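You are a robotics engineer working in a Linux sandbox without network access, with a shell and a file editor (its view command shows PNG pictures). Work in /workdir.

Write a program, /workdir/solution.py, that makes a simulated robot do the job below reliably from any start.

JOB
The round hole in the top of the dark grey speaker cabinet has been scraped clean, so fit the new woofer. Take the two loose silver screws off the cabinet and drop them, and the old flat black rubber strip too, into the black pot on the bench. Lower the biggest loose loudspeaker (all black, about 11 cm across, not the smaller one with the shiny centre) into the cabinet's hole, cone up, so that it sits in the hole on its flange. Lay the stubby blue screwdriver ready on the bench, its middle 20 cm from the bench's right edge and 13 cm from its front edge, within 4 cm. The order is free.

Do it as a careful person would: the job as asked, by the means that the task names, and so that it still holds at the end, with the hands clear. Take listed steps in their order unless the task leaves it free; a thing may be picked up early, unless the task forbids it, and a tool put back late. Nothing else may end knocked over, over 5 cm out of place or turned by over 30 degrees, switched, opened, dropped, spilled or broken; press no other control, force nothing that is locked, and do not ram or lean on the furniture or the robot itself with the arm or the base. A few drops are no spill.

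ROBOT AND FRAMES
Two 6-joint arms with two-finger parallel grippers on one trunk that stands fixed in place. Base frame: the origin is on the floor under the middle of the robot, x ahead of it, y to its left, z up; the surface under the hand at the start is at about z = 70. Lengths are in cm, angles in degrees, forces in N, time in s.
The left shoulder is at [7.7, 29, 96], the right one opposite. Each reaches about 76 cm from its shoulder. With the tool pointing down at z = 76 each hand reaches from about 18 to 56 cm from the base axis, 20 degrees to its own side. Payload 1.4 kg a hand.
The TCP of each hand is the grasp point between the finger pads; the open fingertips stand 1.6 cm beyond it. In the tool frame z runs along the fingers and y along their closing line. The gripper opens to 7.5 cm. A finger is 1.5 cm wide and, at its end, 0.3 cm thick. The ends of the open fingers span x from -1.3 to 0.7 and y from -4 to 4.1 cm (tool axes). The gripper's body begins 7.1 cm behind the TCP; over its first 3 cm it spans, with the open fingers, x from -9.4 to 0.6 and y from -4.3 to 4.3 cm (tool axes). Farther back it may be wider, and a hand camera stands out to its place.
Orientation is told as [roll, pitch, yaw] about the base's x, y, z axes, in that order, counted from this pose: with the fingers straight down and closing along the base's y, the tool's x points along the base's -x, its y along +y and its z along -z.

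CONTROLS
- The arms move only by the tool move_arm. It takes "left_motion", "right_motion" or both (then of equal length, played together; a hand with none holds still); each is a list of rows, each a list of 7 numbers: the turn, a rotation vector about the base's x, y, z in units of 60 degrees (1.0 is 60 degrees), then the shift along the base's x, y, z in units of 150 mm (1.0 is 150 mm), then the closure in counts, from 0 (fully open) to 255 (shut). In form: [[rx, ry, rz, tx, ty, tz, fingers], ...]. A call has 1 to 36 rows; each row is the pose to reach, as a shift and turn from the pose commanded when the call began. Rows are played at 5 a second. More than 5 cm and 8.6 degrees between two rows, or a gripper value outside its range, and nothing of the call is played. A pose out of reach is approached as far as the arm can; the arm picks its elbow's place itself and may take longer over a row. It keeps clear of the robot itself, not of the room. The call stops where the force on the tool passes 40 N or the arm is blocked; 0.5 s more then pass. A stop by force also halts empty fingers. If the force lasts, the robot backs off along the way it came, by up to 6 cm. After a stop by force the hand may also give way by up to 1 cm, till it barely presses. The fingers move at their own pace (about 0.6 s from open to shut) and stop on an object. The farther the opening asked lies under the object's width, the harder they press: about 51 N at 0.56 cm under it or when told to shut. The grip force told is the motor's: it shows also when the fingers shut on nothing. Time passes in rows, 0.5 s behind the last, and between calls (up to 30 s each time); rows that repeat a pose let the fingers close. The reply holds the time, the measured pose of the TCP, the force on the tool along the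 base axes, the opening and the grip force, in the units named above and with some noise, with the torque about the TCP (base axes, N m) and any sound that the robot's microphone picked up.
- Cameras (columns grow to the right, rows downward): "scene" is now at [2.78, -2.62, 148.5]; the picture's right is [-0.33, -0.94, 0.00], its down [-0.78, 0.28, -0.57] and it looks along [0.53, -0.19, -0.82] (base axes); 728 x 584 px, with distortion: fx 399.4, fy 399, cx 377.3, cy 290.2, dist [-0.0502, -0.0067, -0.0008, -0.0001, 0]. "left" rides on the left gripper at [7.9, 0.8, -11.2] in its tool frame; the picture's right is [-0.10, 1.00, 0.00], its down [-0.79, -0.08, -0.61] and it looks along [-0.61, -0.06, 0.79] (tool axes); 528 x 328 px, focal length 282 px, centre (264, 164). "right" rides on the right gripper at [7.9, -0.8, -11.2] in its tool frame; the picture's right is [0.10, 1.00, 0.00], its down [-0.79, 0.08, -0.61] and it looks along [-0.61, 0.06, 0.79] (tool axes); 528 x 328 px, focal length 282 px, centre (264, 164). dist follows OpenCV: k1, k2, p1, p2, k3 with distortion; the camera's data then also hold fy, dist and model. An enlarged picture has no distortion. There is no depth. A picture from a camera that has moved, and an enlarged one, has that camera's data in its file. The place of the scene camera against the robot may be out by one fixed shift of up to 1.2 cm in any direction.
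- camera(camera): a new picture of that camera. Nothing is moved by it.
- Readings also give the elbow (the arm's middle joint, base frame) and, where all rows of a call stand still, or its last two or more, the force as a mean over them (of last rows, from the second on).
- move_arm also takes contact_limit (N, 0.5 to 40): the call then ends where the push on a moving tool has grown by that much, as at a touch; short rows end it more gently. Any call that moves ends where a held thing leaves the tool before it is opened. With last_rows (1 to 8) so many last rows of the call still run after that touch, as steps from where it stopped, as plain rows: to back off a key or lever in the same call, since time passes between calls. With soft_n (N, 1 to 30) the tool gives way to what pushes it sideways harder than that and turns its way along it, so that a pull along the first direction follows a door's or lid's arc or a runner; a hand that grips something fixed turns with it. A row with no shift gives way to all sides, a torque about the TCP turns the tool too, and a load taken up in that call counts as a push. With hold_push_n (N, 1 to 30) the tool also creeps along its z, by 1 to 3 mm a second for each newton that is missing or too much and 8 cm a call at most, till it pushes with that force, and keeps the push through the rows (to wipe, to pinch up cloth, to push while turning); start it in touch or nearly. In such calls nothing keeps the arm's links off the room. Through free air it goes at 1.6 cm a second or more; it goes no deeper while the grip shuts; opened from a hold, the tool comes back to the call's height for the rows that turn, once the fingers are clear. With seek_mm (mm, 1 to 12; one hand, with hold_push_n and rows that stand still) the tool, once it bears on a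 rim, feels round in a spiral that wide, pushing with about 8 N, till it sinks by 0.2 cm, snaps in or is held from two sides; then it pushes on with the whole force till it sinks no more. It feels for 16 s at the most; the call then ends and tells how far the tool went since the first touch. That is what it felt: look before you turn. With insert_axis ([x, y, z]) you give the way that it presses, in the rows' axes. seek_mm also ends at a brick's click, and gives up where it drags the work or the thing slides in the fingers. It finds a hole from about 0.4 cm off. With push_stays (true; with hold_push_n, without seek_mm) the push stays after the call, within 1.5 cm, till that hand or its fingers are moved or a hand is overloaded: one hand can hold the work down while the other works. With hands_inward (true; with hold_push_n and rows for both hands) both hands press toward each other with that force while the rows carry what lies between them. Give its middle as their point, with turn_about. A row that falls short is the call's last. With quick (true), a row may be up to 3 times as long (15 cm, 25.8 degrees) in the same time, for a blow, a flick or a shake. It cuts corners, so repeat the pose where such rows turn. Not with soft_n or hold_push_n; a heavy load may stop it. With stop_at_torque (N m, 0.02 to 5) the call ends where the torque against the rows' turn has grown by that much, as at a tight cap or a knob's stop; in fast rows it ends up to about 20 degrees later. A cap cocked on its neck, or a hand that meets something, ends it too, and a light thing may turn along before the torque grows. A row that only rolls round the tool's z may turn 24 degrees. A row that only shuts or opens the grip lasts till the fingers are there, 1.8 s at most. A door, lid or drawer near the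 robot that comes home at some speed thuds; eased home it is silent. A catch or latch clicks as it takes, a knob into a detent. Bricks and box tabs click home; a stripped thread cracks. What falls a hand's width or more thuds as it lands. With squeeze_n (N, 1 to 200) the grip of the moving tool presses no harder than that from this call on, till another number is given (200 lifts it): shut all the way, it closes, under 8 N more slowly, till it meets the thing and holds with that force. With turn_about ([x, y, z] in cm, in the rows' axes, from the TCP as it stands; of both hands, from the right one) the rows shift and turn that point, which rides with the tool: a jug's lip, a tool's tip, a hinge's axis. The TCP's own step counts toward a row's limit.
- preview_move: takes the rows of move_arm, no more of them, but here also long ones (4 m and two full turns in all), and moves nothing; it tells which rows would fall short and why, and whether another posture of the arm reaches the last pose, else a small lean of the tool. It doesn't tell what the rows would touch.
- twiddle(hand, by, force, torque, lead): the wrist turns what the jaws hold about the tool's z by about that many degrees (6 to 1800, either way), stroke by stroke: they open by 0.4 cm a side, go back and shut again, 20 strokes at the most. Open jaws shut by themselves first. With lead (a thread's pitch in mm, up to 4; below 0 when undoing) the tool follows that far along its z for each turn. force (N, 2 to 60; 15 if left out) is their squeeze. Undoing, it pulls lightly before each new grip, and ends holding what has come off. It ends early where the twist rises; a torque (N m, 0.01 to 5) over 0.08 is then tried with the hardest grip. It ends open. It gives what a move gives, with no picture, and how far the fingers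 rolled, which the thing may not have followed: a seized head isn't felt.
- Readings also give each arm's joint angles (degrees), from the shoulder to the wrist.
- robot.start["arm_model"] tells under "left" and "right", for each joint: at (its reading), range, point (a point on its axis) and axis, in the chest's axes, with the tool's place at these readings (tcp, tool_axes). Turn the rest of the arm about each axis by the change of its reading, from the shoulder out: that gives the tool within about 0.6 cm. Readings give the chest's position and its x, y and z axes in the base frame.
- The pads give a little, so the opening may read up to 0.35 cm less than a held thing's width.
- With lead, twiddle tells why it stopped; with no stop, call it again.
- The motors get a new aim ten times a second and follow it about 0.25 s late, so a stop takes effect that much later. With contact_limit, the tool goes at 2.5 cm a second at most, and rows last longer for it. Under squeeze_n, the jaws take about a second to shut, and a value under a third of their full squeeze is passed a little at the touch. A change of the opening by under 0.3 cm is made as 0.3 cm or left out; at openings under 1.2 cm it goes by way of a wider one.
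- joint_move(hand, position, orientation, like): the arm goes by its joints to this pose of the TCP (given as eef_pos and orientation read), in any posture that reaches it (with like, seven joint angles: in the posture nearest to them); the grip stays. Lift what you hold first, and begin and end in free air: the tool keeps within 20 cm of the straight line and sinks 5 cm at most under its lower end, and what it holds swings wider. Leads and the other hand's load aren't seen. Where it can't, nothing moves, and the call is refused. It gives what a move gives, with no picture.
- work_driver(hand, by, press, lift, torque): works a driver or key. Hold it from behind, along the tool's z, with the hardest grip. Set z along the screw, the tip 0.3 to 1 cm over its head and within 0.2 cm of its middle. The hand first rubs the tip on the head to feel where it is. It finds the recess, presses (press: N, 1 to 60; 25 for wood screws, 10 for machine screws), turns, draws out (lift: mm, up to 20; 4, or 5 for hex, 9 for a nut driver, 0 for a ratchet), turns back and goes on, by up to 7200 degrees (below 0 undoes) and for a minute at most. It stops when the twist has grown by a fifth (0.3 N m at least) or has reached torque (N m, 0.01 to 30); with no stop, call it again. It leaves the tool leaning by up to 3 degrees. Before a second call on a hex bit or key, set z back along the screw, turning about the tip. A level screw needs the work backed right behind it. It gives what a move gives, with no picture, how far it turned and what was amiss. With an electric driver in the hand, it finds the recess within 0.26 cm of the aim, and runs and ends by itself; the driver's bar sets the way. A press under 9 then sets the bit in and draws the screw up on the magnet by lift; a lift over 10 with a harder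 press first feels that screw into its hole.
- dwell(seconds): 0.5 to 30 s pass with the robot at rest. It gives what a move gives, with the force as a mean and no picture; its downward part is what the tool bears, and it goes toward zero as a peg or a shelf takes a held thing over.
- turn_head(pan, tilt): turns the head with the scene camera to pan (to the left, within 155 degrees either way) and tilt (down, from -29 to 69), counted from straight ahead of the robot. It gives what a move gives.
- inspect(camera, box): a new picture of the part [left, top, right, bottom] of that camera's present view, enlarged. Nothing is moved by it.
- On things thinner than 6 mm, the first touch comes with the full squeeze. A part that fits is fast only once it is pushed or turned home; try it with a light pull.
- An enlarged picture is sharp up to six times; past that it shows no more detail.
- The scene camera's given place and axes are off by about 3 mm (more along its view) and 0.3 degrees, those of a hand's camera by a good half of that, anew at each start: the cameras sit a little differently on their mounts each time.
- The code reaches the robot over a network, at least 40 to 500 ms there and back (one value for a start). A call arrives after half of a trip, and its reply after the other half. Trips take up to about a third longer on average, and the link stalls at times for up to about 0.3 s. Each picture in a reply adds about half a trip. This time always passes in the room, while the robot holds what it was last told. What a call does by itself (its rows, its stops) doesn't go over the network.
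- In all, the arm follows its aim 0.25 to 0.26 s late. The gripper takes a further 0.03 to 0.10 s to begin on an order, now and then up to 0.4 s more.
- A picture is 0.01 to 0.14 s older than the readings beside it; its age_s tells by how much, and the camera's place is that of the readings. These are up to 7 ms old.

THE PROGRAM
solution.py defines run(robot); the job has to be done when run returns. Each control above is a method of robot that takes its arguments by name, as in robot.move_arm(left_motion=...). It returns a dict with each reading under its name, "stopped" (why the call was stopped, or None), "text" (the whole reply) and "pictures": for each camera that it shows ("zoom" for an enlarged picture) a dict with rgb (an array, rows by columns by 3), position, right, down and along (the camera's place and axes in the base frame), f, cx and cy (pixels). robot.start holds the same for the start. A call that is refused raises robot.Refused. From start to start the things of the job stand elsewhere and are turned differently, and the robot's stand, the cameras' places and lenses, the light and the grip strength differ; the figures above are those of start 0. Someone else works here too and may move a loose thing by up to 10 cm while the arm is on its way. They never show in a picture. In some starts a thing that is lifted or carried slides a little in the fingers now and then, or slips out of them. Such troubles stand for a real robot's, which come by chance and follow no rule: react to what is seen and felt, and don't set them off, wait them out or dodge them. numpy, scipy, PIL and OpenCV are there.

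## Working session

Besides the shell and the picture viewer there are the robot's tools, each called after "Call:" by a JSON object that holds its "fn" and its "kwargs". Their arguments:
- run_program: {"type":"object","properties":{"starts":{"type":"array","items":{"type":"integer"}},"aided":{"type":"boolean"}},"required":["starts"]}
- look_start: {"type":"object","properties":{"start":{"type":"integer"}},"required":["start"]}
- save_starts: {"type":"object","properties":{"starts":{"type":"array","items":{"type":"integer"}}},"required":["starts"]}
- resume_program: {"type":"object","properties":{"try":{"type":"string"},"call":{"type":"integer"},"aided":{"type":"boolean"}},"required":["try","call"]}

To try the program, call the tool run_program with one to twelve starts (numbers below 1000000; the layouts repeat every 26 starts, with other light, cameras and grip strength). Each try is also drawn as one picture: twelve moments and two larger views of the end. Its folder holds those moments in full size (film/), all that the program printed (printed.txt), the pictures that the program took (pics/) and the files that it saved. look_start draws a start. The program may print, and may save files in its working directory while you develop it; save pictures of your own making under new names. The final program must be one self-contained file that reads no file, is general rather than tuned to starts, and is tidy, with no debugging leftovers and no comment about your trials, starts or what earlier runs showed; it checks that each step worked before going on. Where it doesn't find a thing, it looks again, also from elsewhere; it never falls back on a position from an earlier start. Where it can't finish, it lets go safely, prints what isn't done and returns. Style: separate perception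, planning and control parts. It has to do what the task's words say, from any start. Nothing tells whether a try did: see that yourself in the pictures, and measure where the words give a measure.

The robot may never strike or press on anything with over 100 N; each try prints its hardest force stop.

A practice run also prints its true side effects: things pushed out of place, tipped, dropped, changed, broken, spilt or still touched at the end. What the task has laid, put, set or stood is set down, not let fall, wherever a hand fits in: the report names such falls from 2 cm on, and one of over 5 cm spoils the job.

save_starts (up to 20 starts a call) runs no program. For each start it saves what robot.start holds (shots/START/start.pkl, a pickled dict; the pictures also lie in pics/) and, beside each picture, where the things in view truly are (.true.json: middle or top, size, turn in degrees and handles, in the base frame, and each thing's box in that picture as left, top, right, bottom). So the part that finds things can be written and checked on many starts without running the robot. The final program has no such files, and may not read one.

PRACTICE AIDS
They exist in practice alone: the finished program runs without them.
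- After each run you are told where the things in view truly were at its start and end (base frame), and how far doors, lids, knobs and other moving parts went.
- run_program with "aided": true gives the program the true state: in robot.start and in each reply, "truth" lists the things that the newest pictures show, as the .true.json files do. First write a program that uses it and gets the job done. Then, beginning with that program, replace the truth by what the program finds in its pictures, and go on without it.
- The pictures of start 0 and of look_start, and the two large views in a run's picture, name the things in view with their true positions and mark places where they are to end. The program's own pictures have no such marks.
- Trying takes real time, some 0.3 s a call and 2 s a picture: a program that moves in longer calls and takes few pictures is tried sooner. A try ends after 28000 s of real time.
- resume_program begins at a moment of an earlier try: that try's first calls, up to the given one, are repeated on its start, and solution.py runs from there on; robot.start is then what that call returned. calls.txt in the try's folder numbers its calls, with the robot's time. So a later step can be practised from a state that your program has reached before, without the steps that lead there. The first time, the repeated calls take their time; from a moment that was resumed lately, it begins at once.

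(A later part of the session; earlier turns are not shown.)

```bash
cd /workdir && ls && ls dev src && cat dev/build.sh dev/hook.py && wc -l src/* && cat src/6_job.py
```

```text
data
dev
pics
runs
shots
solution.py
src
start0
dev:
__pycache__
build.sh
ds.py
held.py
hook.py
kin0.py
lg.sh
lib.py
main.py
mont.py
pic.py
r_data.py
r_sag.py
r_woofer.py
rep.py
sl.sh
sub.py
t_all.py
t_bs.py
t_edge.py
t_find.py
t_g.py
t_ly.py
t_ly2.py
t_plan.py
t_s.py
t_scene.py
t_w.py
truth.py
why.py
x1.py
x2.py
x3.py
x4.py

src:
1_geometry.py
2_perception.py
3_planning.py
4_control.py
5_skills.py
6_job.py
#!/bin/bash
# build.sh [hook.py] : joins the parts; with a hook, appends it for development; ONLY="Strip," picks steps
cd /workdir; python3 - "$@" <<'Q'
import glob,sys,os
s='\n\n'.join(open(f).read() for f in sorted(glob.glob('src/[0-9]*.py')))
open('dev/main.py','w').write(s)
if sys.argv[1:]: s=s.replace('        yield Pose(weight.sum(0)','        _S.append(scores[k, i, j]); yield Pose(weight.sum(0)')
if os.environ.get('ONLY'): s=s.replace('(Screws, Strip, Woofer, Screwdriver)','('+os.environ['ONLY']+')')
open('solution.py','w').write(s+''.join('\n\n'+open(f).read() for f in sys.argv[1:]))
Q
# ---- development hook
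import sys as _sys, functools as _ft, time as _time
_sys.path.insert(0,'/workdir/dev')
np.set_printoptions(precision=2,suppress=True,linewidth=200)
_log=open('log.txt','w'); _n=[0]; _T={}; _rig=[None]
def _p(*a): print(*a,file=_log,flush=True)
def _f(x):
    if isinstance(x,Pose): return f'<{x.p} y{x.yaw:.0f} t{x.tilt:.1f}>'
    if isinstance(x,Pattern): return [k for k,v in globals().items() if isinstance(v,Pattern) and v.probes is x.probes][0]
    if isinstance(x,View): return x.camera
    if isinstance(x,Screw): return f'S{x.head if x.upright else _f(x.lying)}'
    if isinstance(x,list) and len(x)>6: return _f(x[len(x)//2])
    if isinstance(x,(list,tuple)): return '('+' '.join(map(_f,x))+')'
    if isinstance(x,np.ndarray) and x.shape==(3,3): return f'az{bearing(x[:,2]):.0f}/{np.degrees(np.arccos(np.clip(-x[2,2],-1,1))):.0f}'
    if isinstance(x,float): return f'{x:.2f}'
    return str(x) if x is None or isinstance(x,(str,int,np.ndarray,np.bool_)) else '.'
def _wrap(f,name):
    @_ft.wraps(f)
    def g(*a,**k):
        if name.startswith('Worker'): _p('##',name)
        try: r=f(*a,**k)
        except Failed as e: _p('  !!',name,e); raise
        if hasattr(r,'__next__') and not name.startswith('Worker'): _S.clear(); r=list(r); _p('  ',name,_f(a[1]),'->',len(r),_f(r[:3]),np.array(_S[:3])); return iter(r)
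        if not name.startswith('Worker'): _p('  ',name,_f(a),'->',_f(r))
        return r
    return g
for _k in list(globals()):
    if _k.startswith(('find_','sight_','screws_on')) or _k in('fit_ring','fit_woofer','bench_yaw','confirm','hole_filling'): globals()[_k]=_wrap(globals()[_k],_k)
for _C in (Step,IntoPot,Screws,Strip,Woofer,Screwdriver):
  for _k,_v in list(vars(_C).items()):
    if _k in('done','take','put','let_go','set_down','release','nudge'): setattr(_C,_k,_wrap(_v,'Worker.'+_C.__name__+'.'+_k))
_fin=Step.finish
def _finish(self):
    r=_fin(self); b=self.scene.bench
    _p('#### FINISHED',self.name,r,self.rig.readings['time_s'],'goal',b.point(DRIVER_PLACE) if len(b.edges)==2 else None,'yaw',b.yaw); return r
Step.finish=_finish
_S=[]
_ch=cheapest
def cheapest(o,what):
    o=list(o); _p('   plan',what,_f(min(o,key=lambda x:x[0],default=None))); return _ch(o,what)
_run=run
def run(robot):
    try: _run(robot)
    except SystemExit: print('CUT')
_call=Rig.call
def _c(self,control,**a):
    if _n[0]>420: raise SystemExit
    _rig[0]=self; _n[0]+=1; r=_call(self,control,**a)
    if control=='move_arm':
        h='left' if 'left_motion' in a else 'right'; P=self.arms[h].pose; m=a[h+'_motion']
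        _p(f'   [{_n[0]}] {h[0]} {len(m)}r',np.array(m[-1][3:6])*15,'->',P.p,_f(P.R),'F',r[h+'_ft_force'],'gap',r[h+'_finger_gap'],r['stopped'] or '',*(['q',r[h+'_joint angles']] if r['stopped'] else []),*[k for k in a if 'motion' not in k],*[l for l in r['text'].split('\n') if 'sound' in l.lower()])
    else:
        _p(f'   [{_n[0]}]',control,a.get('camera',''))
        for t in r.get('truth') or []:
            if any(w in t['name'] for w in('screw','strip','four-inch','pot','subwoofer')) and 'centre' in t:
                v=(t['centre'],t.get('yaw'),t.get('tilt'))
                if v not in _T.setdefault(t['name'],[v]): _p('       TRUE',t['name'],*v)
                _T[t['name']].append(v)
    return r
Rig.call=_c
  215 src/1_geometry.py
  438 src/2_perception.py
  334 src/3_planning.py
  164 src/4_control.py
  105 src/5_skills.py
  379 src/6_job.py
 1635 total
# --------------------------------------------------------------------------
# The job
# --------------------------------------------------------------------------

SCREW_COUNT = 2
DRIVER_PLACE, DRIVER_TOLERANCE = {"front edge": 13.0, "right edge": 20.0}, 2.0


class Step:
    """A step of the job: a thing is taken and put in its place until a look shows that it is done."""
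    name = aim = ""
    attempts = 4
    outline = np.linspace((-4, 0, 0), (4, 0, 0), 5)     # holds whatever is laid on the bench, in its frame

    def __init__(self, worker):
        self.worker, self.rig, self.scene = worker, worker.rig, worker.scene
        self.arm, self.failures = None, 0
        self.origin, self.grip = None, None     # where the thing was taken from, and the tool's pose in its frame

    def finish(self):
        """Tells whether the step is done in the end."""
        try:
            for _ in range(self.attempts):
                if self.done():
                    return True
                self.attempt()
            return self.done()
        except Failed as trouble:
            print(f"{self.name}: {trouble}")
            return False

    def attempt(self):
        self.arm = None
        try:
            self.act()
        except Failed as trouble:
            print(f"{self.name}: {trouble}")
            self.failures += 1
            self.let_go()

    def act(self):
        self.take()
        for _ in range(2):
            try:
                return self.put()
            except Failed as trouble:
                if not self.arm.holding:
                    raise
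                print(f"{self.name}: {trouble}")
                self.arm.lift(7)
        return self.put()

    def let_go(self):
        """Leave the hand empty and clear, whatever it was doing."""
        for _ in range(3):
            with suppress(Failed):
                if self.arm and self.arm.holding:
                    self.set_down()
                elif self.arm:
                    self.withdraw()
                return

    def choose(self, options):
        """The best way to take the thing; after repeated failures, one of the next best."""
        chance, spread = np.random.default_rng(self.failures), 2.0 * (self.failures > 1)
        return cheapest(((cost + spread * chance.random(), way) for cost, way in options), "reach it")

    def close_in(self, gap):
        """Look at the thing with the hand's camera, and return the grasp as that camera sees it."""
        known, pattern = self.scene.poses[self.name], ON_BENCH[self.name]
        self.worker.travel(self.arm, viewing(known.p, (known @ self.grip).R, CLOSE_VIEW))
        for seen in find_on_bench(self.rig.look(self.arm.hand), pattern, known.p, 4.5):
            spin = wrap(seen.yaw - known.yaw, pattern.period)
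            if abs(spin) < 25:
                self.origin = Pose.level(seen.p, known.yaw + spin)
                self.arm.open(gap)
                return self.origin @ self.grip
        raise Failed("it is not where it was")

    def withdraw(self):
        self.arm.loosen()
        self.arm.lift(5)

    def space(self):
        return Space(self.arm.hand, self.scene.blocks(), self.arm.gap + 2, ("bench", self.name))

    def resting_options(self):
        return [(cost + length(spot - self.origin.p) / 20, pose) for spot in self.scene.free_spots()
                for cost, pose in laying_options(self.space(), self.origin, self.grip, spot)]

    def set_down(self):
        self.lay(cheapest(self.resting_options(), "set it down"))

    def lay(self, pose):
        arm = self.arm
        space = replace(self.space(), load=((self.grip.inverse().apply(self.outline), 2.0),))
        arm.follow(space.low_route(arm.pose, (pose @ self.grip).shifted(3.5 * UP)), 0.6)
        arm.move((pose @ self.grip).shifted(2 * UP), 0.3)
        arm.touch()
        arm.open(arm.gap + 2)
        self.scene.poses[self.name] = pose
        arm.shift(7 * UP, 0.3)


class IntoPot(Step):
    """Something is dropped into the pot. It counts once the fingers have let it go inside the rim."""
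    dropped = 0
    drop_lean, drop_point = 30, FINGERTIP
    pot_lost = False

    def pinch_up(self, places):
        """Take a thin thing off the bench, at one of the places along it, with the fingertips on the wood."""
        hand, self.grip = self.choose(pinching_options(self.scene, self.scene.poses[self.name], places))
        arm = self.arm = self.worker.ready(hand)
        arm.move(self.close_in(PINCH_GAP).shifted(2 * UP), 0.3)
        arm.touch()
        arm.open(1.8)
        arm.touch()
        arm.grip(1.7, GENTLE_SQUEEZE)
        arm.lift(6)

    def put(self):
        arm = self.arm
        if self.pot_lost:
            self.worker.survey("pot")
        pot = self.scene.poses["pot"]
        axes = cheapest(drop_options(self.scene, arm.hand, self.drop_lean), "reach the pot")
        self.worker.travel(arm, over_pot(pot, axes))
        for height in (3, -2):
            pot = fit_ring(self.rig.look(arm.hand), pot, POT_RING, reach=4.5)
            self.pot_lost = not pot
            if self.pot_lost:
                raise Failed("the pot is not where it was")
            pot = arm.level(pot, pot.yaw)
            arm.move(tool_at(pot.p + height * UP, axes, self.drop_point), 0.6, tries=1)
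        arm.open(arm.gap + 1.5)
        self.dropped += 1
        arm.shift(9 * UP)


class Screws(IntoPot):
    name, aim, attempts = "screw", "both screws in the pot", 7
    loose = ()

    def done(self):
        self.worker.survey("pot", *{"cabinet"} - set(self.scene.poses))
        cabinet = self.scene.poses["cabinet"]
        view = self.worker.inspect(cabinet.p, 13)
        self.loose = [screw for screw in screws_on_cabinet(view, cabinet, SHINING_SCREW) if screw.upright]
        if self.dropped >= SCREW_COUNT:
            return not self.loose
        self.loose = self.loose or screws_on_cabinet(view, cabinet, SCREW_ON_PANEL)
        if not self.loose:
            self.worker.survey(self.name)
        return False

    def take(self):
        if self.loose:
            self.take_from_cabinet(*self.loose)
        else:
            self.pinch_up((0,))

    def take_from_cabinet(self, screw, *others):
        cabinet = self.scene.poses["cabinet"]
        hand, axes = self.choose(screw_options(self.scene, screw, others))
        arm = self.arm = self.worker.ready(hand, SCREW_GAP)
        self.worker.travel(arm, plan_overlook(self.scene, hand, (cabinet.p + screw.head) / 2, bearing(axes[:, 2]), 28))
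        seen = fit_ring(self.rig.look_closely(hand, cabinet.p, 9), cabinet, HOLE_RING, reach=4.5)
        if not seen:
            raise Failed("the cabinet is not where it was")
        seen = arm.level(seen, seen.yaw)
        head = self.sight(seen, cabinet.local(screw.head), axes) if screw.upright else None
        if head is None:
            slide = at_height(axes[:, 2], 0)    # leaning fingers slide on by this much as they touch
            arm.move(screw_grasp(seen.apply(cabinet.local(screw.lying.p)) + 2 * UP - slide, axes), 0.15)
            arm.touch()
        else:
            arm.move(backed_off(screw_grasp(head, axes), 2).shifted(0.7 * UP), 0.2)
            arm.move(screw_grasp(head, axes), 0.15, pace=0.15)
        arm.grip(1.6)
        self.origin, self.grip = Pose.level(at_height(screw.head, BENCH_Z)), tool_at(UP, axes, FINGER_CORNER)
        arm.lift(5)
        arm.shift(-10 * heading(self.scene.bench.yaw), 0.6)     # away from the hole

    def sight(self, cabinet, place, axes):
        """Where the head of a screw is that should stand at a place in the cabinet's frame, or None."""
        self.arm.move(screw_view(cabinet.apply(place), axes), 0.6)
        view = self.rig.look_closely(self.arm.hand, cabinet.apply(place), 3)
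        head = sight_screw(view, cabinet.apply(place), 1.5)
        if head is None:
            return None
        cabinet = cabinet @ Pose.level((0, 0, 0), bearing(cabinet.local(head)) - bearing(place))
        return view.origin + unit(head - view.origin) * length(cabinet.apply(place) - view.origin)


class Strip(IntoPot):
    name, aim = "strip", "the rubber strip in the pot"

    def done(self):
        return self.name not in self.worker.survey("pot", *([] if self.dropped else [self.name]))

    def take(self):
        self.pinch_up((-2, 0, 2))
        self.drop_lean = np.clip(40 - np.degrees(np.arcsin(self.grip.R[2, 0])), 30, 50)    # so that it goes in end first
        self.drop_point = (FINGERTIP + self.grip.inverse().p) / 2


class Woofer(Step):
    name, aim, attempts = "woofer", "the woofer in the cabinet's hole", 5
    skew = roll = azimuth = 0       # of the hand that holds it
    lifted = askew = False

    def done(self):
        if self.lifted:
            self.worker.park()
            cabinet = self.scene.poses["cabinet"]
            view = self.worker.inspect(cabinet.p, 11)
            seen = fit_woofer(view, spun(cabinet.shifted(0.3 * UP), 45), 4)
            if seen and length(seen.p - cabinet.p) < 1.5 and seen.tilt < 5:
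                return True
            self.askew = hole_filling(view, cabinet) > 0.3 and not self.askew
        if not self.askew:
            self.worker.survey("cabinet", self.name)
        return False

    def act(self):
        if self.askew:
            self.nudge()
        else:
            super().act()

    def take(self):
        woofer = self.origin = self.scene.poses[self.name]
        hand, self.grip, self.skew, self.roll, lift = self.choose(woofer_options(self.scene, woofer))
        arm = self.arm = self.worker.ready(hand)
        self.worker.travel(arm, woofer_view(woofer, woofer @ self.grip))
        seen = seek_woofer(self.rig.look_closely(hand, woofer.p, 11), woofer)
        if not seen:
            raise Failed("it is not where it was")
        grasp = arm.level(seen, woofer.yaw) @ self.grip
        arm.open(WOOFER_GAP)
        self.worker.travel(arm, backed_off(grasp, 3), 0.6)
        arm.settle(backed_off(grasp, 3), 0.3)
        arm.move(grasp, 0.3, pace=0.2, tries=2)
        self.pinch()
        del self.scene.poses[self.name]
        self.lifted = True
        arm.shift(13 * lift, 0.3)

    def pinch(self):
        """Shut the fingers on the flat ear, going along as that tips the woofer.

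        While they stay wide they are on the basket, and back off.
        """
        arm = self.arm
        ahead, slope = unit(at_height(arm.pose.R[:, 2], 0)), -arm.pose.R[2, 2]
        arm.open(1.4)
        arm.grip(WOOFER_GAP, shift=slope * (5 * UP + 4 * ahead))
        for _ in range(5):
            if arm.gap < 0.45:
                return
            arm.open(arm.gap + 0.6)
            arm.move(arm.pose.shifted(-0.5 * ahead), 0.2, tries=2)
            arm.grip(WOOFER_GAP)
        arm.loosen()
        raise Failed("the fingers don't find its ear")

    def sight(self):
        """The woofer's pose in the tool's frame, as the head camera sees it: it may have slid in the fingers."""
        tool, expected = self.arm.pose, woofer_in_hand(self.skew, self.roll)
        view = self.worker.inspect(tool.apply(expected.p), 11)
        for droop, swivel in product((4, 16), (0, -35, 35, -70, 70)):
            priors = [tool @ woofer_in_hand(self.skew + swivel + spin, self.roll, droop + nod)
                      for spin, nod in product(range(-18, 19, 3), (-4, 0, 4))]
            seen = fit_woofer(view, priors, tilt_doubt=2, place_doubt=0.7)
            if seen:
                self.skew += swivel - wrap(seen.yaw - priors[len(priors) // 2].yaw)
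                return tool.inverse() @ seen
        return expected

    def hover(self):
        """Bring the woofer over the hole. Returns the tool's axes for seating it, and its pose in the tool's frame."""
        arm, load = self.arm, woofer_load(self.skew, self.roll)
        seats = seating_options(self.scene, arm.hand, self.skew, self.roll)
        above = cheapest(coming_from(arm.pose, arm.hand, seats), "seat it from this grasp").shifted(HOVER * UP)
        self.azimuth = bearing(above.apply(woofer_in_hand(self.skew, self.roll).p) - above.p)
        self.worker.travel(arm, plan_showing(self.scene, arm.hand, above, load), 0.5, load)
        held = self.sight()
        if length((arm.pose.p - above.p)[:2]) > 6:
            self.worker.travel(arm, above, 0.5, load)
        return above.R, held

    def put(self):
        arm, skew = self.arm, self.skew
        if not any(seating_options(self.scene, arm.hand, skew, self.roll)):
            self.set_down()
            return
        axes, held = self.hover()
        if abs(self.skew - skew) > 15:
            axes, held = self.hover()
        for height, depth in ((10, 4), (6.5, 4), (3.5, 2), (1.2, 0)):   # centre the part that is to pass the rim
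            goal = tool_at(self.scene.poses["cabinet"].p + (height - depth) * UP, axes, held.apply(-depth * UP))
            arm.move(goal, 0.4, pace=0.2, tries=1)
            if length(arm.pose.p - goal.p) > 2:
                raise Failed("it does not go down into the hole")
        self.release()

    def nudge(self):
        """Push the magnet off the rim on the hand's side, where it lands if the woofer tips out of the fingers."""
        hand, (above, outside, inside) = self.choose(nudging_options(self.scene, self.azimuth))
        arm = self.arm = self.worker.ready(hand, 0.0)
        self.worker.travel(arm, above)
        arm.move(outside, 0.4)
        arm.follow([inside], 0.1)
        arm.follow([outside, above], 0.15)

    def release(self):
        """Lower the hand till it bears no weight, and slide the fingers off the ear."""
        arm = self.arm
        arm.shift(-3.2 * UP, 0.15)
        arm.open(1.3)
        back = -unit(at_height(arm.pose.R[:, 2], 0))
        arm.shift(4 * back, 0.08)
        arm.shift(6 * UP + back)

    def withdraw(self):
        self.arm.loosen()
        self.arm.follow([backed_off(self.arm.pose, 3), backed_off(self.arm.pose, 4).shifted(3 * UP)], 0.4)

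    def set_down(self):
        """Stand the woofer where it is easy to take to the cabinet."""
        def options():
            places = sorted(self.resting_options(), key=lambda option: option[0])
            for cost, pose in takewhile(lambda option: np.isfinite(option[0]), places[:60:3]):
                yield cost + min((cost for cost, _ in woofer_options(self.scene, pose)), default=2 * SECOND_GRASP), pose

        arm, pose = self.arm, cheapest(options(), "set it down")
        self.worker.travel(arm, (pose @ self.grip).shifted(10 * UP), 0.5, woofer_load(self.skew, self.roll))
        arm.move((pose @ self.grip).shifted(3.5 * UP), 1.0, pace=0.2, tries=1)
        self.scene.poses[self.name] = pose
        self.release()


class Screwdriver(Step):
    name, aim = "screwdriver", "the screwdriver in its place on the bench"
    offset = None       # from where the survey saw the screwdriver to where the hand found it

    def done(self):
        self.worker.survey(*EDGES, self.name)
        return length((self.scene.poses[self.name].p - self.scene.bench.point(DRIVER_PLACE))[:2]) < DRIVER_TOLERANCE

    def take(self):
        driver = self.scene.poses[self.name]
        hand, self.grip = self.choose(screwdriver_options(self.scene, driver, self.scene.bench.point(DRIVER_PLACE)))
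        arm = self.arm = self.worker.ready(hand)
        grasp = self.close_in(DRIVER_GAP)
        self.offset = self.origin.p - driver.p
        arm.move(backed_off(grasp, 4), 0.3)
        arm.move(backed_off(grasp, 0.5), 0.5, pace=0.2, tries=1)
        arm.touch()
        arm.shift(0.5 * UP)
        arm.grip(4.2)
        del self.scene.poses[self.name]
        arm.lift(3.5)

    def put(self):
        goal = self.scene.bench.point(DRIVER_PLACE) + self.offset
        self.lay(cheapest(laying_options(self.space(), self.origin, self.grip, goal), "lay it in its place"))


def run(robot):
    worker = Worker(robot)
    steps = [step(worker) for step in (Screws, Strip, Woofer, Screwdriver)]
    for _ in range(3):
        steps = [step for step in steps if not step.finish()]
    with suppress(Failed):
        worker.park()
    for step in steps:
        print("Not done:", step.aim)
```

```bash
cd /workdir && cat src/5_skills.py src/4_control.py; cat dev/rep.py dev/sl.sh dev/sub.py
```

```text
# --------------------------------------------------------------------------
# Skills: getting about and looking round
# --------------------------------------------------------------------------

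AHEAD = Pose.level((45, 0, BENCH_Z))
HEAD_TURNS = ((0, 54), (-35, 60), (35, 60))                     # counted from straight across the bench
BLIND_SPOTS = np.array([(x, y + aside, BENCH_Z) for x, aside in ((26, 0), (22, 10))
                        for y in (-3, -45, -24, 18)])           # where the plate is in the head's way
ON_BENCH = {"woofer": WOOFER, "screwdriver": DRIVER, "strip": STRIP, "screw": SCREW_ON_WOOD}


class Worker:
    """The robot, together with what it knows of the scene."""

    def __init__(self, robot):
        self.rig, self.scene = Rig(robot), Scene()

    def travel(self, arm, goal, pace=1.0, load=()):
        """Bring an arm to goal round whatever is in the way."""
        arm.misreading = np.eye(3)
        arm.follow(Space(arm.hand, self.scene.blocks(), arm.gap, load=load).route(arm.pose, goal), pace)

    def park(self, but=None):
        for arm in self.rig.arms.values():
            if arm is not but and length(arm.pose.p - parking(arm.hand).p) > 5:
                self.travel(arm, parking(arm.hand))

    def ready(self, hand, gap=FULL_GAP):
        """An arm with its fingers set, the other one out of its way."""
        arm = self.rig.arms[hand]
        self.park(but=arm)
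        arm.open(gap)
        return arm

    def inspect(self, point, reach):
        """An enlarged view from the head, which turns toward point unless it has that well in view."""
        sight, (pan, tilt) = unit(point - EYE), self.rig.readings["head pan, tilt"]
        if sight @ tool_axes(pan, 90 - tilt)[:, 2] < np.cos(np.radians(27)):
            self.rig.turn_head(bearing(sight), 50)
        return self.rig.look_closely("scene", point, reach)

    def views(self):
        """Views of the bench: from the head with the arms parked, then from the hands."""
        self.park()
        for pan, tilt in HEAD_TURNS:
            self.rig.turn_head(self.scene.bench.yaw + pan, tilt)
            yield self.rig.look("scene")
        if "cabinet" in self.scene.poses:
            for spot in BLIND_SPOTS:
                hand, pose = plan_look_down(self.scene, spot)
                if not self.rig.arms[hand].holding:
                    self.travel(self.ready(hand), pose)
                    yield self.rig.look(hand)

    def survey(self, *wanted):
        """Note where things are, from as many views as it takes to see the wanted ones. Returns the names seen."""
        seen = set(self.scene.bench.edges) - set(wanted)
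        things = [name for name in ON_BENCH if name != "screw" or name in wanted]
        for view in self.views():
            seen |= {name for name in ("pot", "cabinet") if name not in seen and self.note(name, view)}
            if "cabinet" in self.scene.poses:
                seen |= {name for name in things if name not in seen and self.note(name, view)}
                seen |= {name for name in EDGES if name not in seen and self.note_edge(name, view, seen)}
            if seen.issuperset(wanted):
                return seen
        raise Failed("can't find the " + " and the ".join(set(wanted) - seen))

    def note(self, name, view):
        if name == "pot":
            pose = find_ring(view, POT, POT_RING, AHEAD, 60)
        elif name == "cabinet":
            pose = self.find_cabinet(view)
        else:
            pose = self.find_thing(ON_BENCH[name], view)
        if pose:
            if not self.scene.poses:
                self.scene.bench.yaw = bench_yaw(view, pose.p)
            self.scene.poses[name] = Pose.level(pose.p, pose.yaw)
        return bool(pose)

    def note_edge(self, name, view, seen):
        """Where the screwdriver shows too, the edge is reckoned from it, so that the camera's error drops out."""
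        bench, (middle, reach) = self.scene.bench, self.scene.edge_area(name)
        edge = find_edge(view, middle, bench.inward(name), reach)
        if edge:
            if view.camera == "scene":
                bench.yaw = wrap(edge.yaw - EDGES[name])
            driver = "screwdriver" in seen and confirm(view, DRIVER, self.scene.poses["screwdriver"].p)
            bench.edges[name] = edge.p + (self.scene.poses["screwdriver"].p - driver.p if driver else 0)
        return bool(edge)

    def find_cabinet(self, view):
        hole = find_ring(view, HOLE, HOLE_RING, AHEAD, 60)
        close = hole and self.rig.look_closely(view.camera, hole.p, 13)
        hole = hole and fit_ring(close, hole, HOLE_RING)
        return hole and Pose.level(hole.p, cabinet_yaw(close, hole.p))

    def find_thing(self, pattern, view):
        """The pose of a thing on the bench that also stands up to a closer look, or None."""
        area = self.scene.bare if pattern is SCREW_ON_WOOD else self.scene.in_front
        for rough in islice(find_on_bench(view, pattern, AHEAD.p, 50, area), 4):
            pose = confirm(self.rig.look_closely(view.camera, rough.p, 10), pattern, rough.p)
            if pose:
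                return Pose(at_height(pose.p, pattern.z), pose.R)
        return None
# --------------------------------------------------------------------------
# Control: moving the arms and taking pictures
# --------------------------------------------------------------------------

ROW_SHIFT, ROW_TURN, MOST_ROWS = 3.6, 7.0, 36
EMPTY_GAP, FULL_SQUEEZE, GENTLE_SQUEEZE = 0.06, 200, 30
FRICTION_LAG = np.array([0.21, 0.62, 0.25, 0.23, 0.25, 0.27])    # by how much each joint trails its aim


class Arm:
    """One arm. Steps are reckoned from where it is, so what its soft joints sag stays made up for."""

    def __init__(self, rig, hand):
        self.rig, self.hand = rig, hand
        self.asked_gap = FULL_GAP
        self.holding = False
        self.lag = np.zeros(6)
        self.misreading = np.eye(3)     # the turn from the hand's axes as read to its true ones, where known

    @property
    def pose(self):
        readings = self.rig.readings
        return Pose(np.array(readings[self.hand + "_eef_pos"], float),
                    self.misreading @ turn("xyz", readings[self.hand + "_orientation"]) @ tool_axes(0, 0))

    @property
    def gap(self):
        return self.rig.readings[self.hand + "_finger_gap"]

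    def solids(self):
        joints, _ = skeleton(self.hand, posture(self.hand, self.pose))
        return (finger_solids(self.pose, self.gap) + arm_solids(joints, self.pose)
                + [(np.array([joints[0] - 5 * UP, joints[1]]), 6.0)])

    def level(self, seen, yaw):
        """The true pose of a level thing that the hand's camera has seen; any tilt in it is the hand's own."""
        pose = tool_at(self.pose.p, turn("z", yaw), seen.local(self.pose.p))
        self.misreading = pose.R @ seen.R.T @ self.misreading
        return pose

    def play(self, steps, **options):
        closure = 255 * (1 - self.asked_gap / FULL_GAP)
        rows = [[*map(float, step / (60, 60, 60, 15, 15, 15)), closure] for step in steps]
        stopped = self.rig.call("move_arm", **{self.hand + "_motion": rows}, **options)["stopped"]
        if self.holding and self.gap < EMPTY_GAP:
            self.holding = False
            raise Failed("it slipped out of the fingers")
        if stopped:
            raise Failed(f"the {self.hand} arm was stopped: {stopped}")

    def follow(self, path, pace=1.0):
        """Pass through the poses, easing in and out of each call."""
        path = [self.pose, *path]
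        steps = np.array([here.step_to(there) for here, there in zip(path, path[1:])])
        rows = np.cumsum(np.r_[0, np.maximum(length(steps[:, :3]) / ROW_TURN, length(steps[:, 3:]) / ROW_SHIFT)])

        def pose_at(row):
            share, index = np.modf(np.interp(row, rows, np.linspace(0, len(steps) - 1e-9, len(rows))))
            return path[int(index)].moved(share * steps[int(index)])

        stops = np.linspace(0, rows[-1], int(rows[-1] / 24) + 2)
        for first, last in zip(stops, stops[1:]):
            count = min(int(np.pi / 2 * (last - first) / pace) + 3, MOST_ROWS)
            eased = (1 - np.cos(np.linspace(0, np.pi, count + 1))) / 2
            self.lead([pose_at(row) for row in first + (last - first) * eased])

    def lead(self, poses):
        """One call from the first pose through the others, each joint aimed ahead by its friction."""
        postures = [posture(self.hand, pose) for pose in poses]
        lags = [self.lag]
        for change in np.diff(postures, axis=0):
            lags.append((lags[-1] + (2 * change).clip(-0.6, 0.6)).clip(-FRICTION_LAG, FRICTION_LAG))
        start, *aims = (skeleton(self.hand, angles + lag - self.lag)[1] for angles, lag in zip(postures, lags))
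        expected = posture(self.hand, self.pose) + postures[-1] - postures[0]
        self.play([start.step_to(aim) for aim in aims])
        self.lag = (lags[-1] + expected - posture(self.hand, self.pose)).clip(-FRICTION_LAG, FRICTION_LAG)

    def shift(self, vector, pace=0.4):
        self.follow([self.pose.shifted(vector)], pace)

    def settle(self, goal, tolerance, tries=4):
        """Work off what friction has left between the tool and goal."""
        for _ in range(tries):
            error = self.pose.step_to(goal)
            if length(error[3:]) < tolerance and length(error[:3]) < 3:
                break
            self.follow([self.pose.moved(0.7 * error)], 0.4)

    def move(self, goal, tolerance, pace=0.4, tries=4):
        self.follow([goal], pace)
        self.settle(goal, tolerance, tries)

    def lift(self, height):
        """Rise by height, also where the aim lay far below what the hand rested on."""
        self.move(self.pose.shifted(height * UP), 0.25 * height, tries=2)

    def touch(self):
        """Creep down till the fingers, or what they hold, rest on something."""
        self.play(np.zeros((14, 6)), hold_push_n=5, insert_axis=[0, 0, -1])

    def open(self, gap):
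        self.asked_gap, self.holding = gap, False
        self.play(np.zeros((2, 6)))

    def loosen(self):
        self.open(max(self.asked_gap, min(self.gap + 1, FULL_GAP)))

    def grip(self, thickest, squeeze=FULL_SQUEEZE, shift=(0, 0, 0)):
        """Shut the fingers on a thing, moving by shift meanwhile."""
        self.asked_gap = 0.0
        self.play(np.outer((0.3, 0.65, 1, 1, 1), (0, 0, 0, *shift)), squeeze_n=squeeze)
        self.holding = EMPTY_GAP <= self.gap <= thickest
        if not self.holding:
            raise Failed(f"the fingers shut to {self.gap} cm")


class Rig:
    """The robot with its arms, cameras and latest readings."""

    def __init__(self, robot):
        self.robot, self.readings = robot, dict(robot.start)
        self.arms = {hand: Arm(self, hand) for hand in SIDE}
        self.wide_views = {}

    def call(self, control, **arguments):
        try:
            reply = getattr(self.robot, control)(**arguments)
        except self.robot.Refused as refusal:
            raise Failed(f"{control} was refused: {refusal}") from refusal
        self.readings.update(reply)
        return reply

    def turn_head(self, pan, tilt):
        if length(np.subtract(self.readings["head pan, tilt"], (pan, tilt))) > 1:
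            self.call("turn_head", pan=pan, tilt=tilt)
            self.wide_views.pop("scene", None)

    def mount(self, camera):
        return self.arms[camera].pose if camera in self.arms else Pose.level((0, 0, 0))

    def view(self, camera, picture, enlarged):
        if camera in self.arms:
            arm = self.arms[camera]
            picture = picture | {axis: arm.misreading @ picture[axis] for axis in ("right", "down", "along")}
            picture["position"] = arm.pose.p + arm.misreading @ (picture["position"] - arm.pose.p)
            return View(camera, picture, arm.solids()[:3] + [(PLATE_POINTS, 0.5)], (3.0, 1.5))
        solids = [solid for arm in self.arms.values() for solid in arm.solids()]
        return View(camera, picture, solids + [(PLATE_POINTS, 1.0)], (0.3, 0.7 if enlarged else 0.01))

    def look(self, camera):
        view = self.view(camera, self.call("camera", camera=camera)["pictures"][camera], enlarged=False)
        self.wide_views[camera] = view, self.mount(camera)
        return view

    def look_closely(self, camera, point, reach):
        """An enlarged view of what lies within reach of point."""
        if camera not in self.wide_views:
            self.look(camera)
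        wide, mount = self.wide_views[camera]
        point = mount.apply(self.mount(camera).local(point))
        half = wide.size * np.clip(reach * wide.scale(point) / wide.size[1], 1 / 12, 1 / 2)
        middle = np.nan_to_num(wide.project(point)).clip(half, wide.size - half)
        box = [int(edge) for edge in (*(middle - half), *(middle + half))]
        return self.view(camera, self.call("inspect", camera=camera, box=box)["pictures"]["zoom"], enlarged=True)
import sys,glob,re; sys.path.insert(0,'/workdir/dev')
import numpy as np
from truth import full
np.set_printoptions(precision=1,suppress=True)
for d in sorted(glob.glob(f'/workdir/runs/{sys.argv[1]}_*'),key=lambda d:int(d.split('start')[1])):
    s=int(d.split('start')[1]); F=full(s); L=open(d+'/log.txt').read()
    g=re.findall(r'goal \[(.*?)\]',L); calls=re.findall(r'^   \[(\d+)\]',L,re.M)[-1]
    seq=''.join({'Screws':'s','Strip':'t','Woofer':'W','Screwdriver':'D'}[x] for x in re.findall(r'## Worker\.(\w+)\.take',L))
    print(s,f'L{s%26}',calls,seq,'true goal',F['goal'][:2],'est',g and (np.array(g[-1].split(),float)-F['goal'])[:2],'hole',F['hole'][:2])
#!/bin/bash
# sl.sh run pattern nth lines : short log
awk -v p="$2" -v n="${3:-1}" '$0~p{c++} c>=n' /workdir/runs/$1/log.txt | grep -v "fit_ring (scene\|find_ring\|find_on_bench\|confirm\|find_edge\|\] camera\|\] inspect\|turn_head\|plan_over\|plan look\|bench_yaw" | sed 's/  */ /g; s/\[ /[/g; s/ \]/]/g; s/hold_push_n insert_axis/T/; s/Worker.//' | cut -c1-${5:-130} | head -${4:-30}
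import glob
def sub(f,*pairs):
    f=glob.glob(f'/workdir/src/{f}*.py')[0] if len(str(f))<3 else f
    s=open(f).read()
    for a,b in pairs:
        assert s.count(a)==1,(f,a[:60],s.count(a)); s=s.replace(a,b)
    open(f,'w').write(s)
def put(f,start,new):
    "replace the top-level (or same-indent) definition beginning with start"
    import re
    f=glob.glob(f'/workdir/src/{f}*.py')[0]; s=open(f).read(); assert s.count('\n'+start)==1,(f,start,s.count('\n'+start))
    i=s.index('\n'+start)+1; ind=len(start)-len(start.lstrip())
    m=re.compile(r'\n\n+(?= {0,%d}\S)'%ind).search(s,i); j=m.start() if m else len(s.rstrip())
    open(f,'w').write(s[:i]+new.strip('\n')+s[j:])
```

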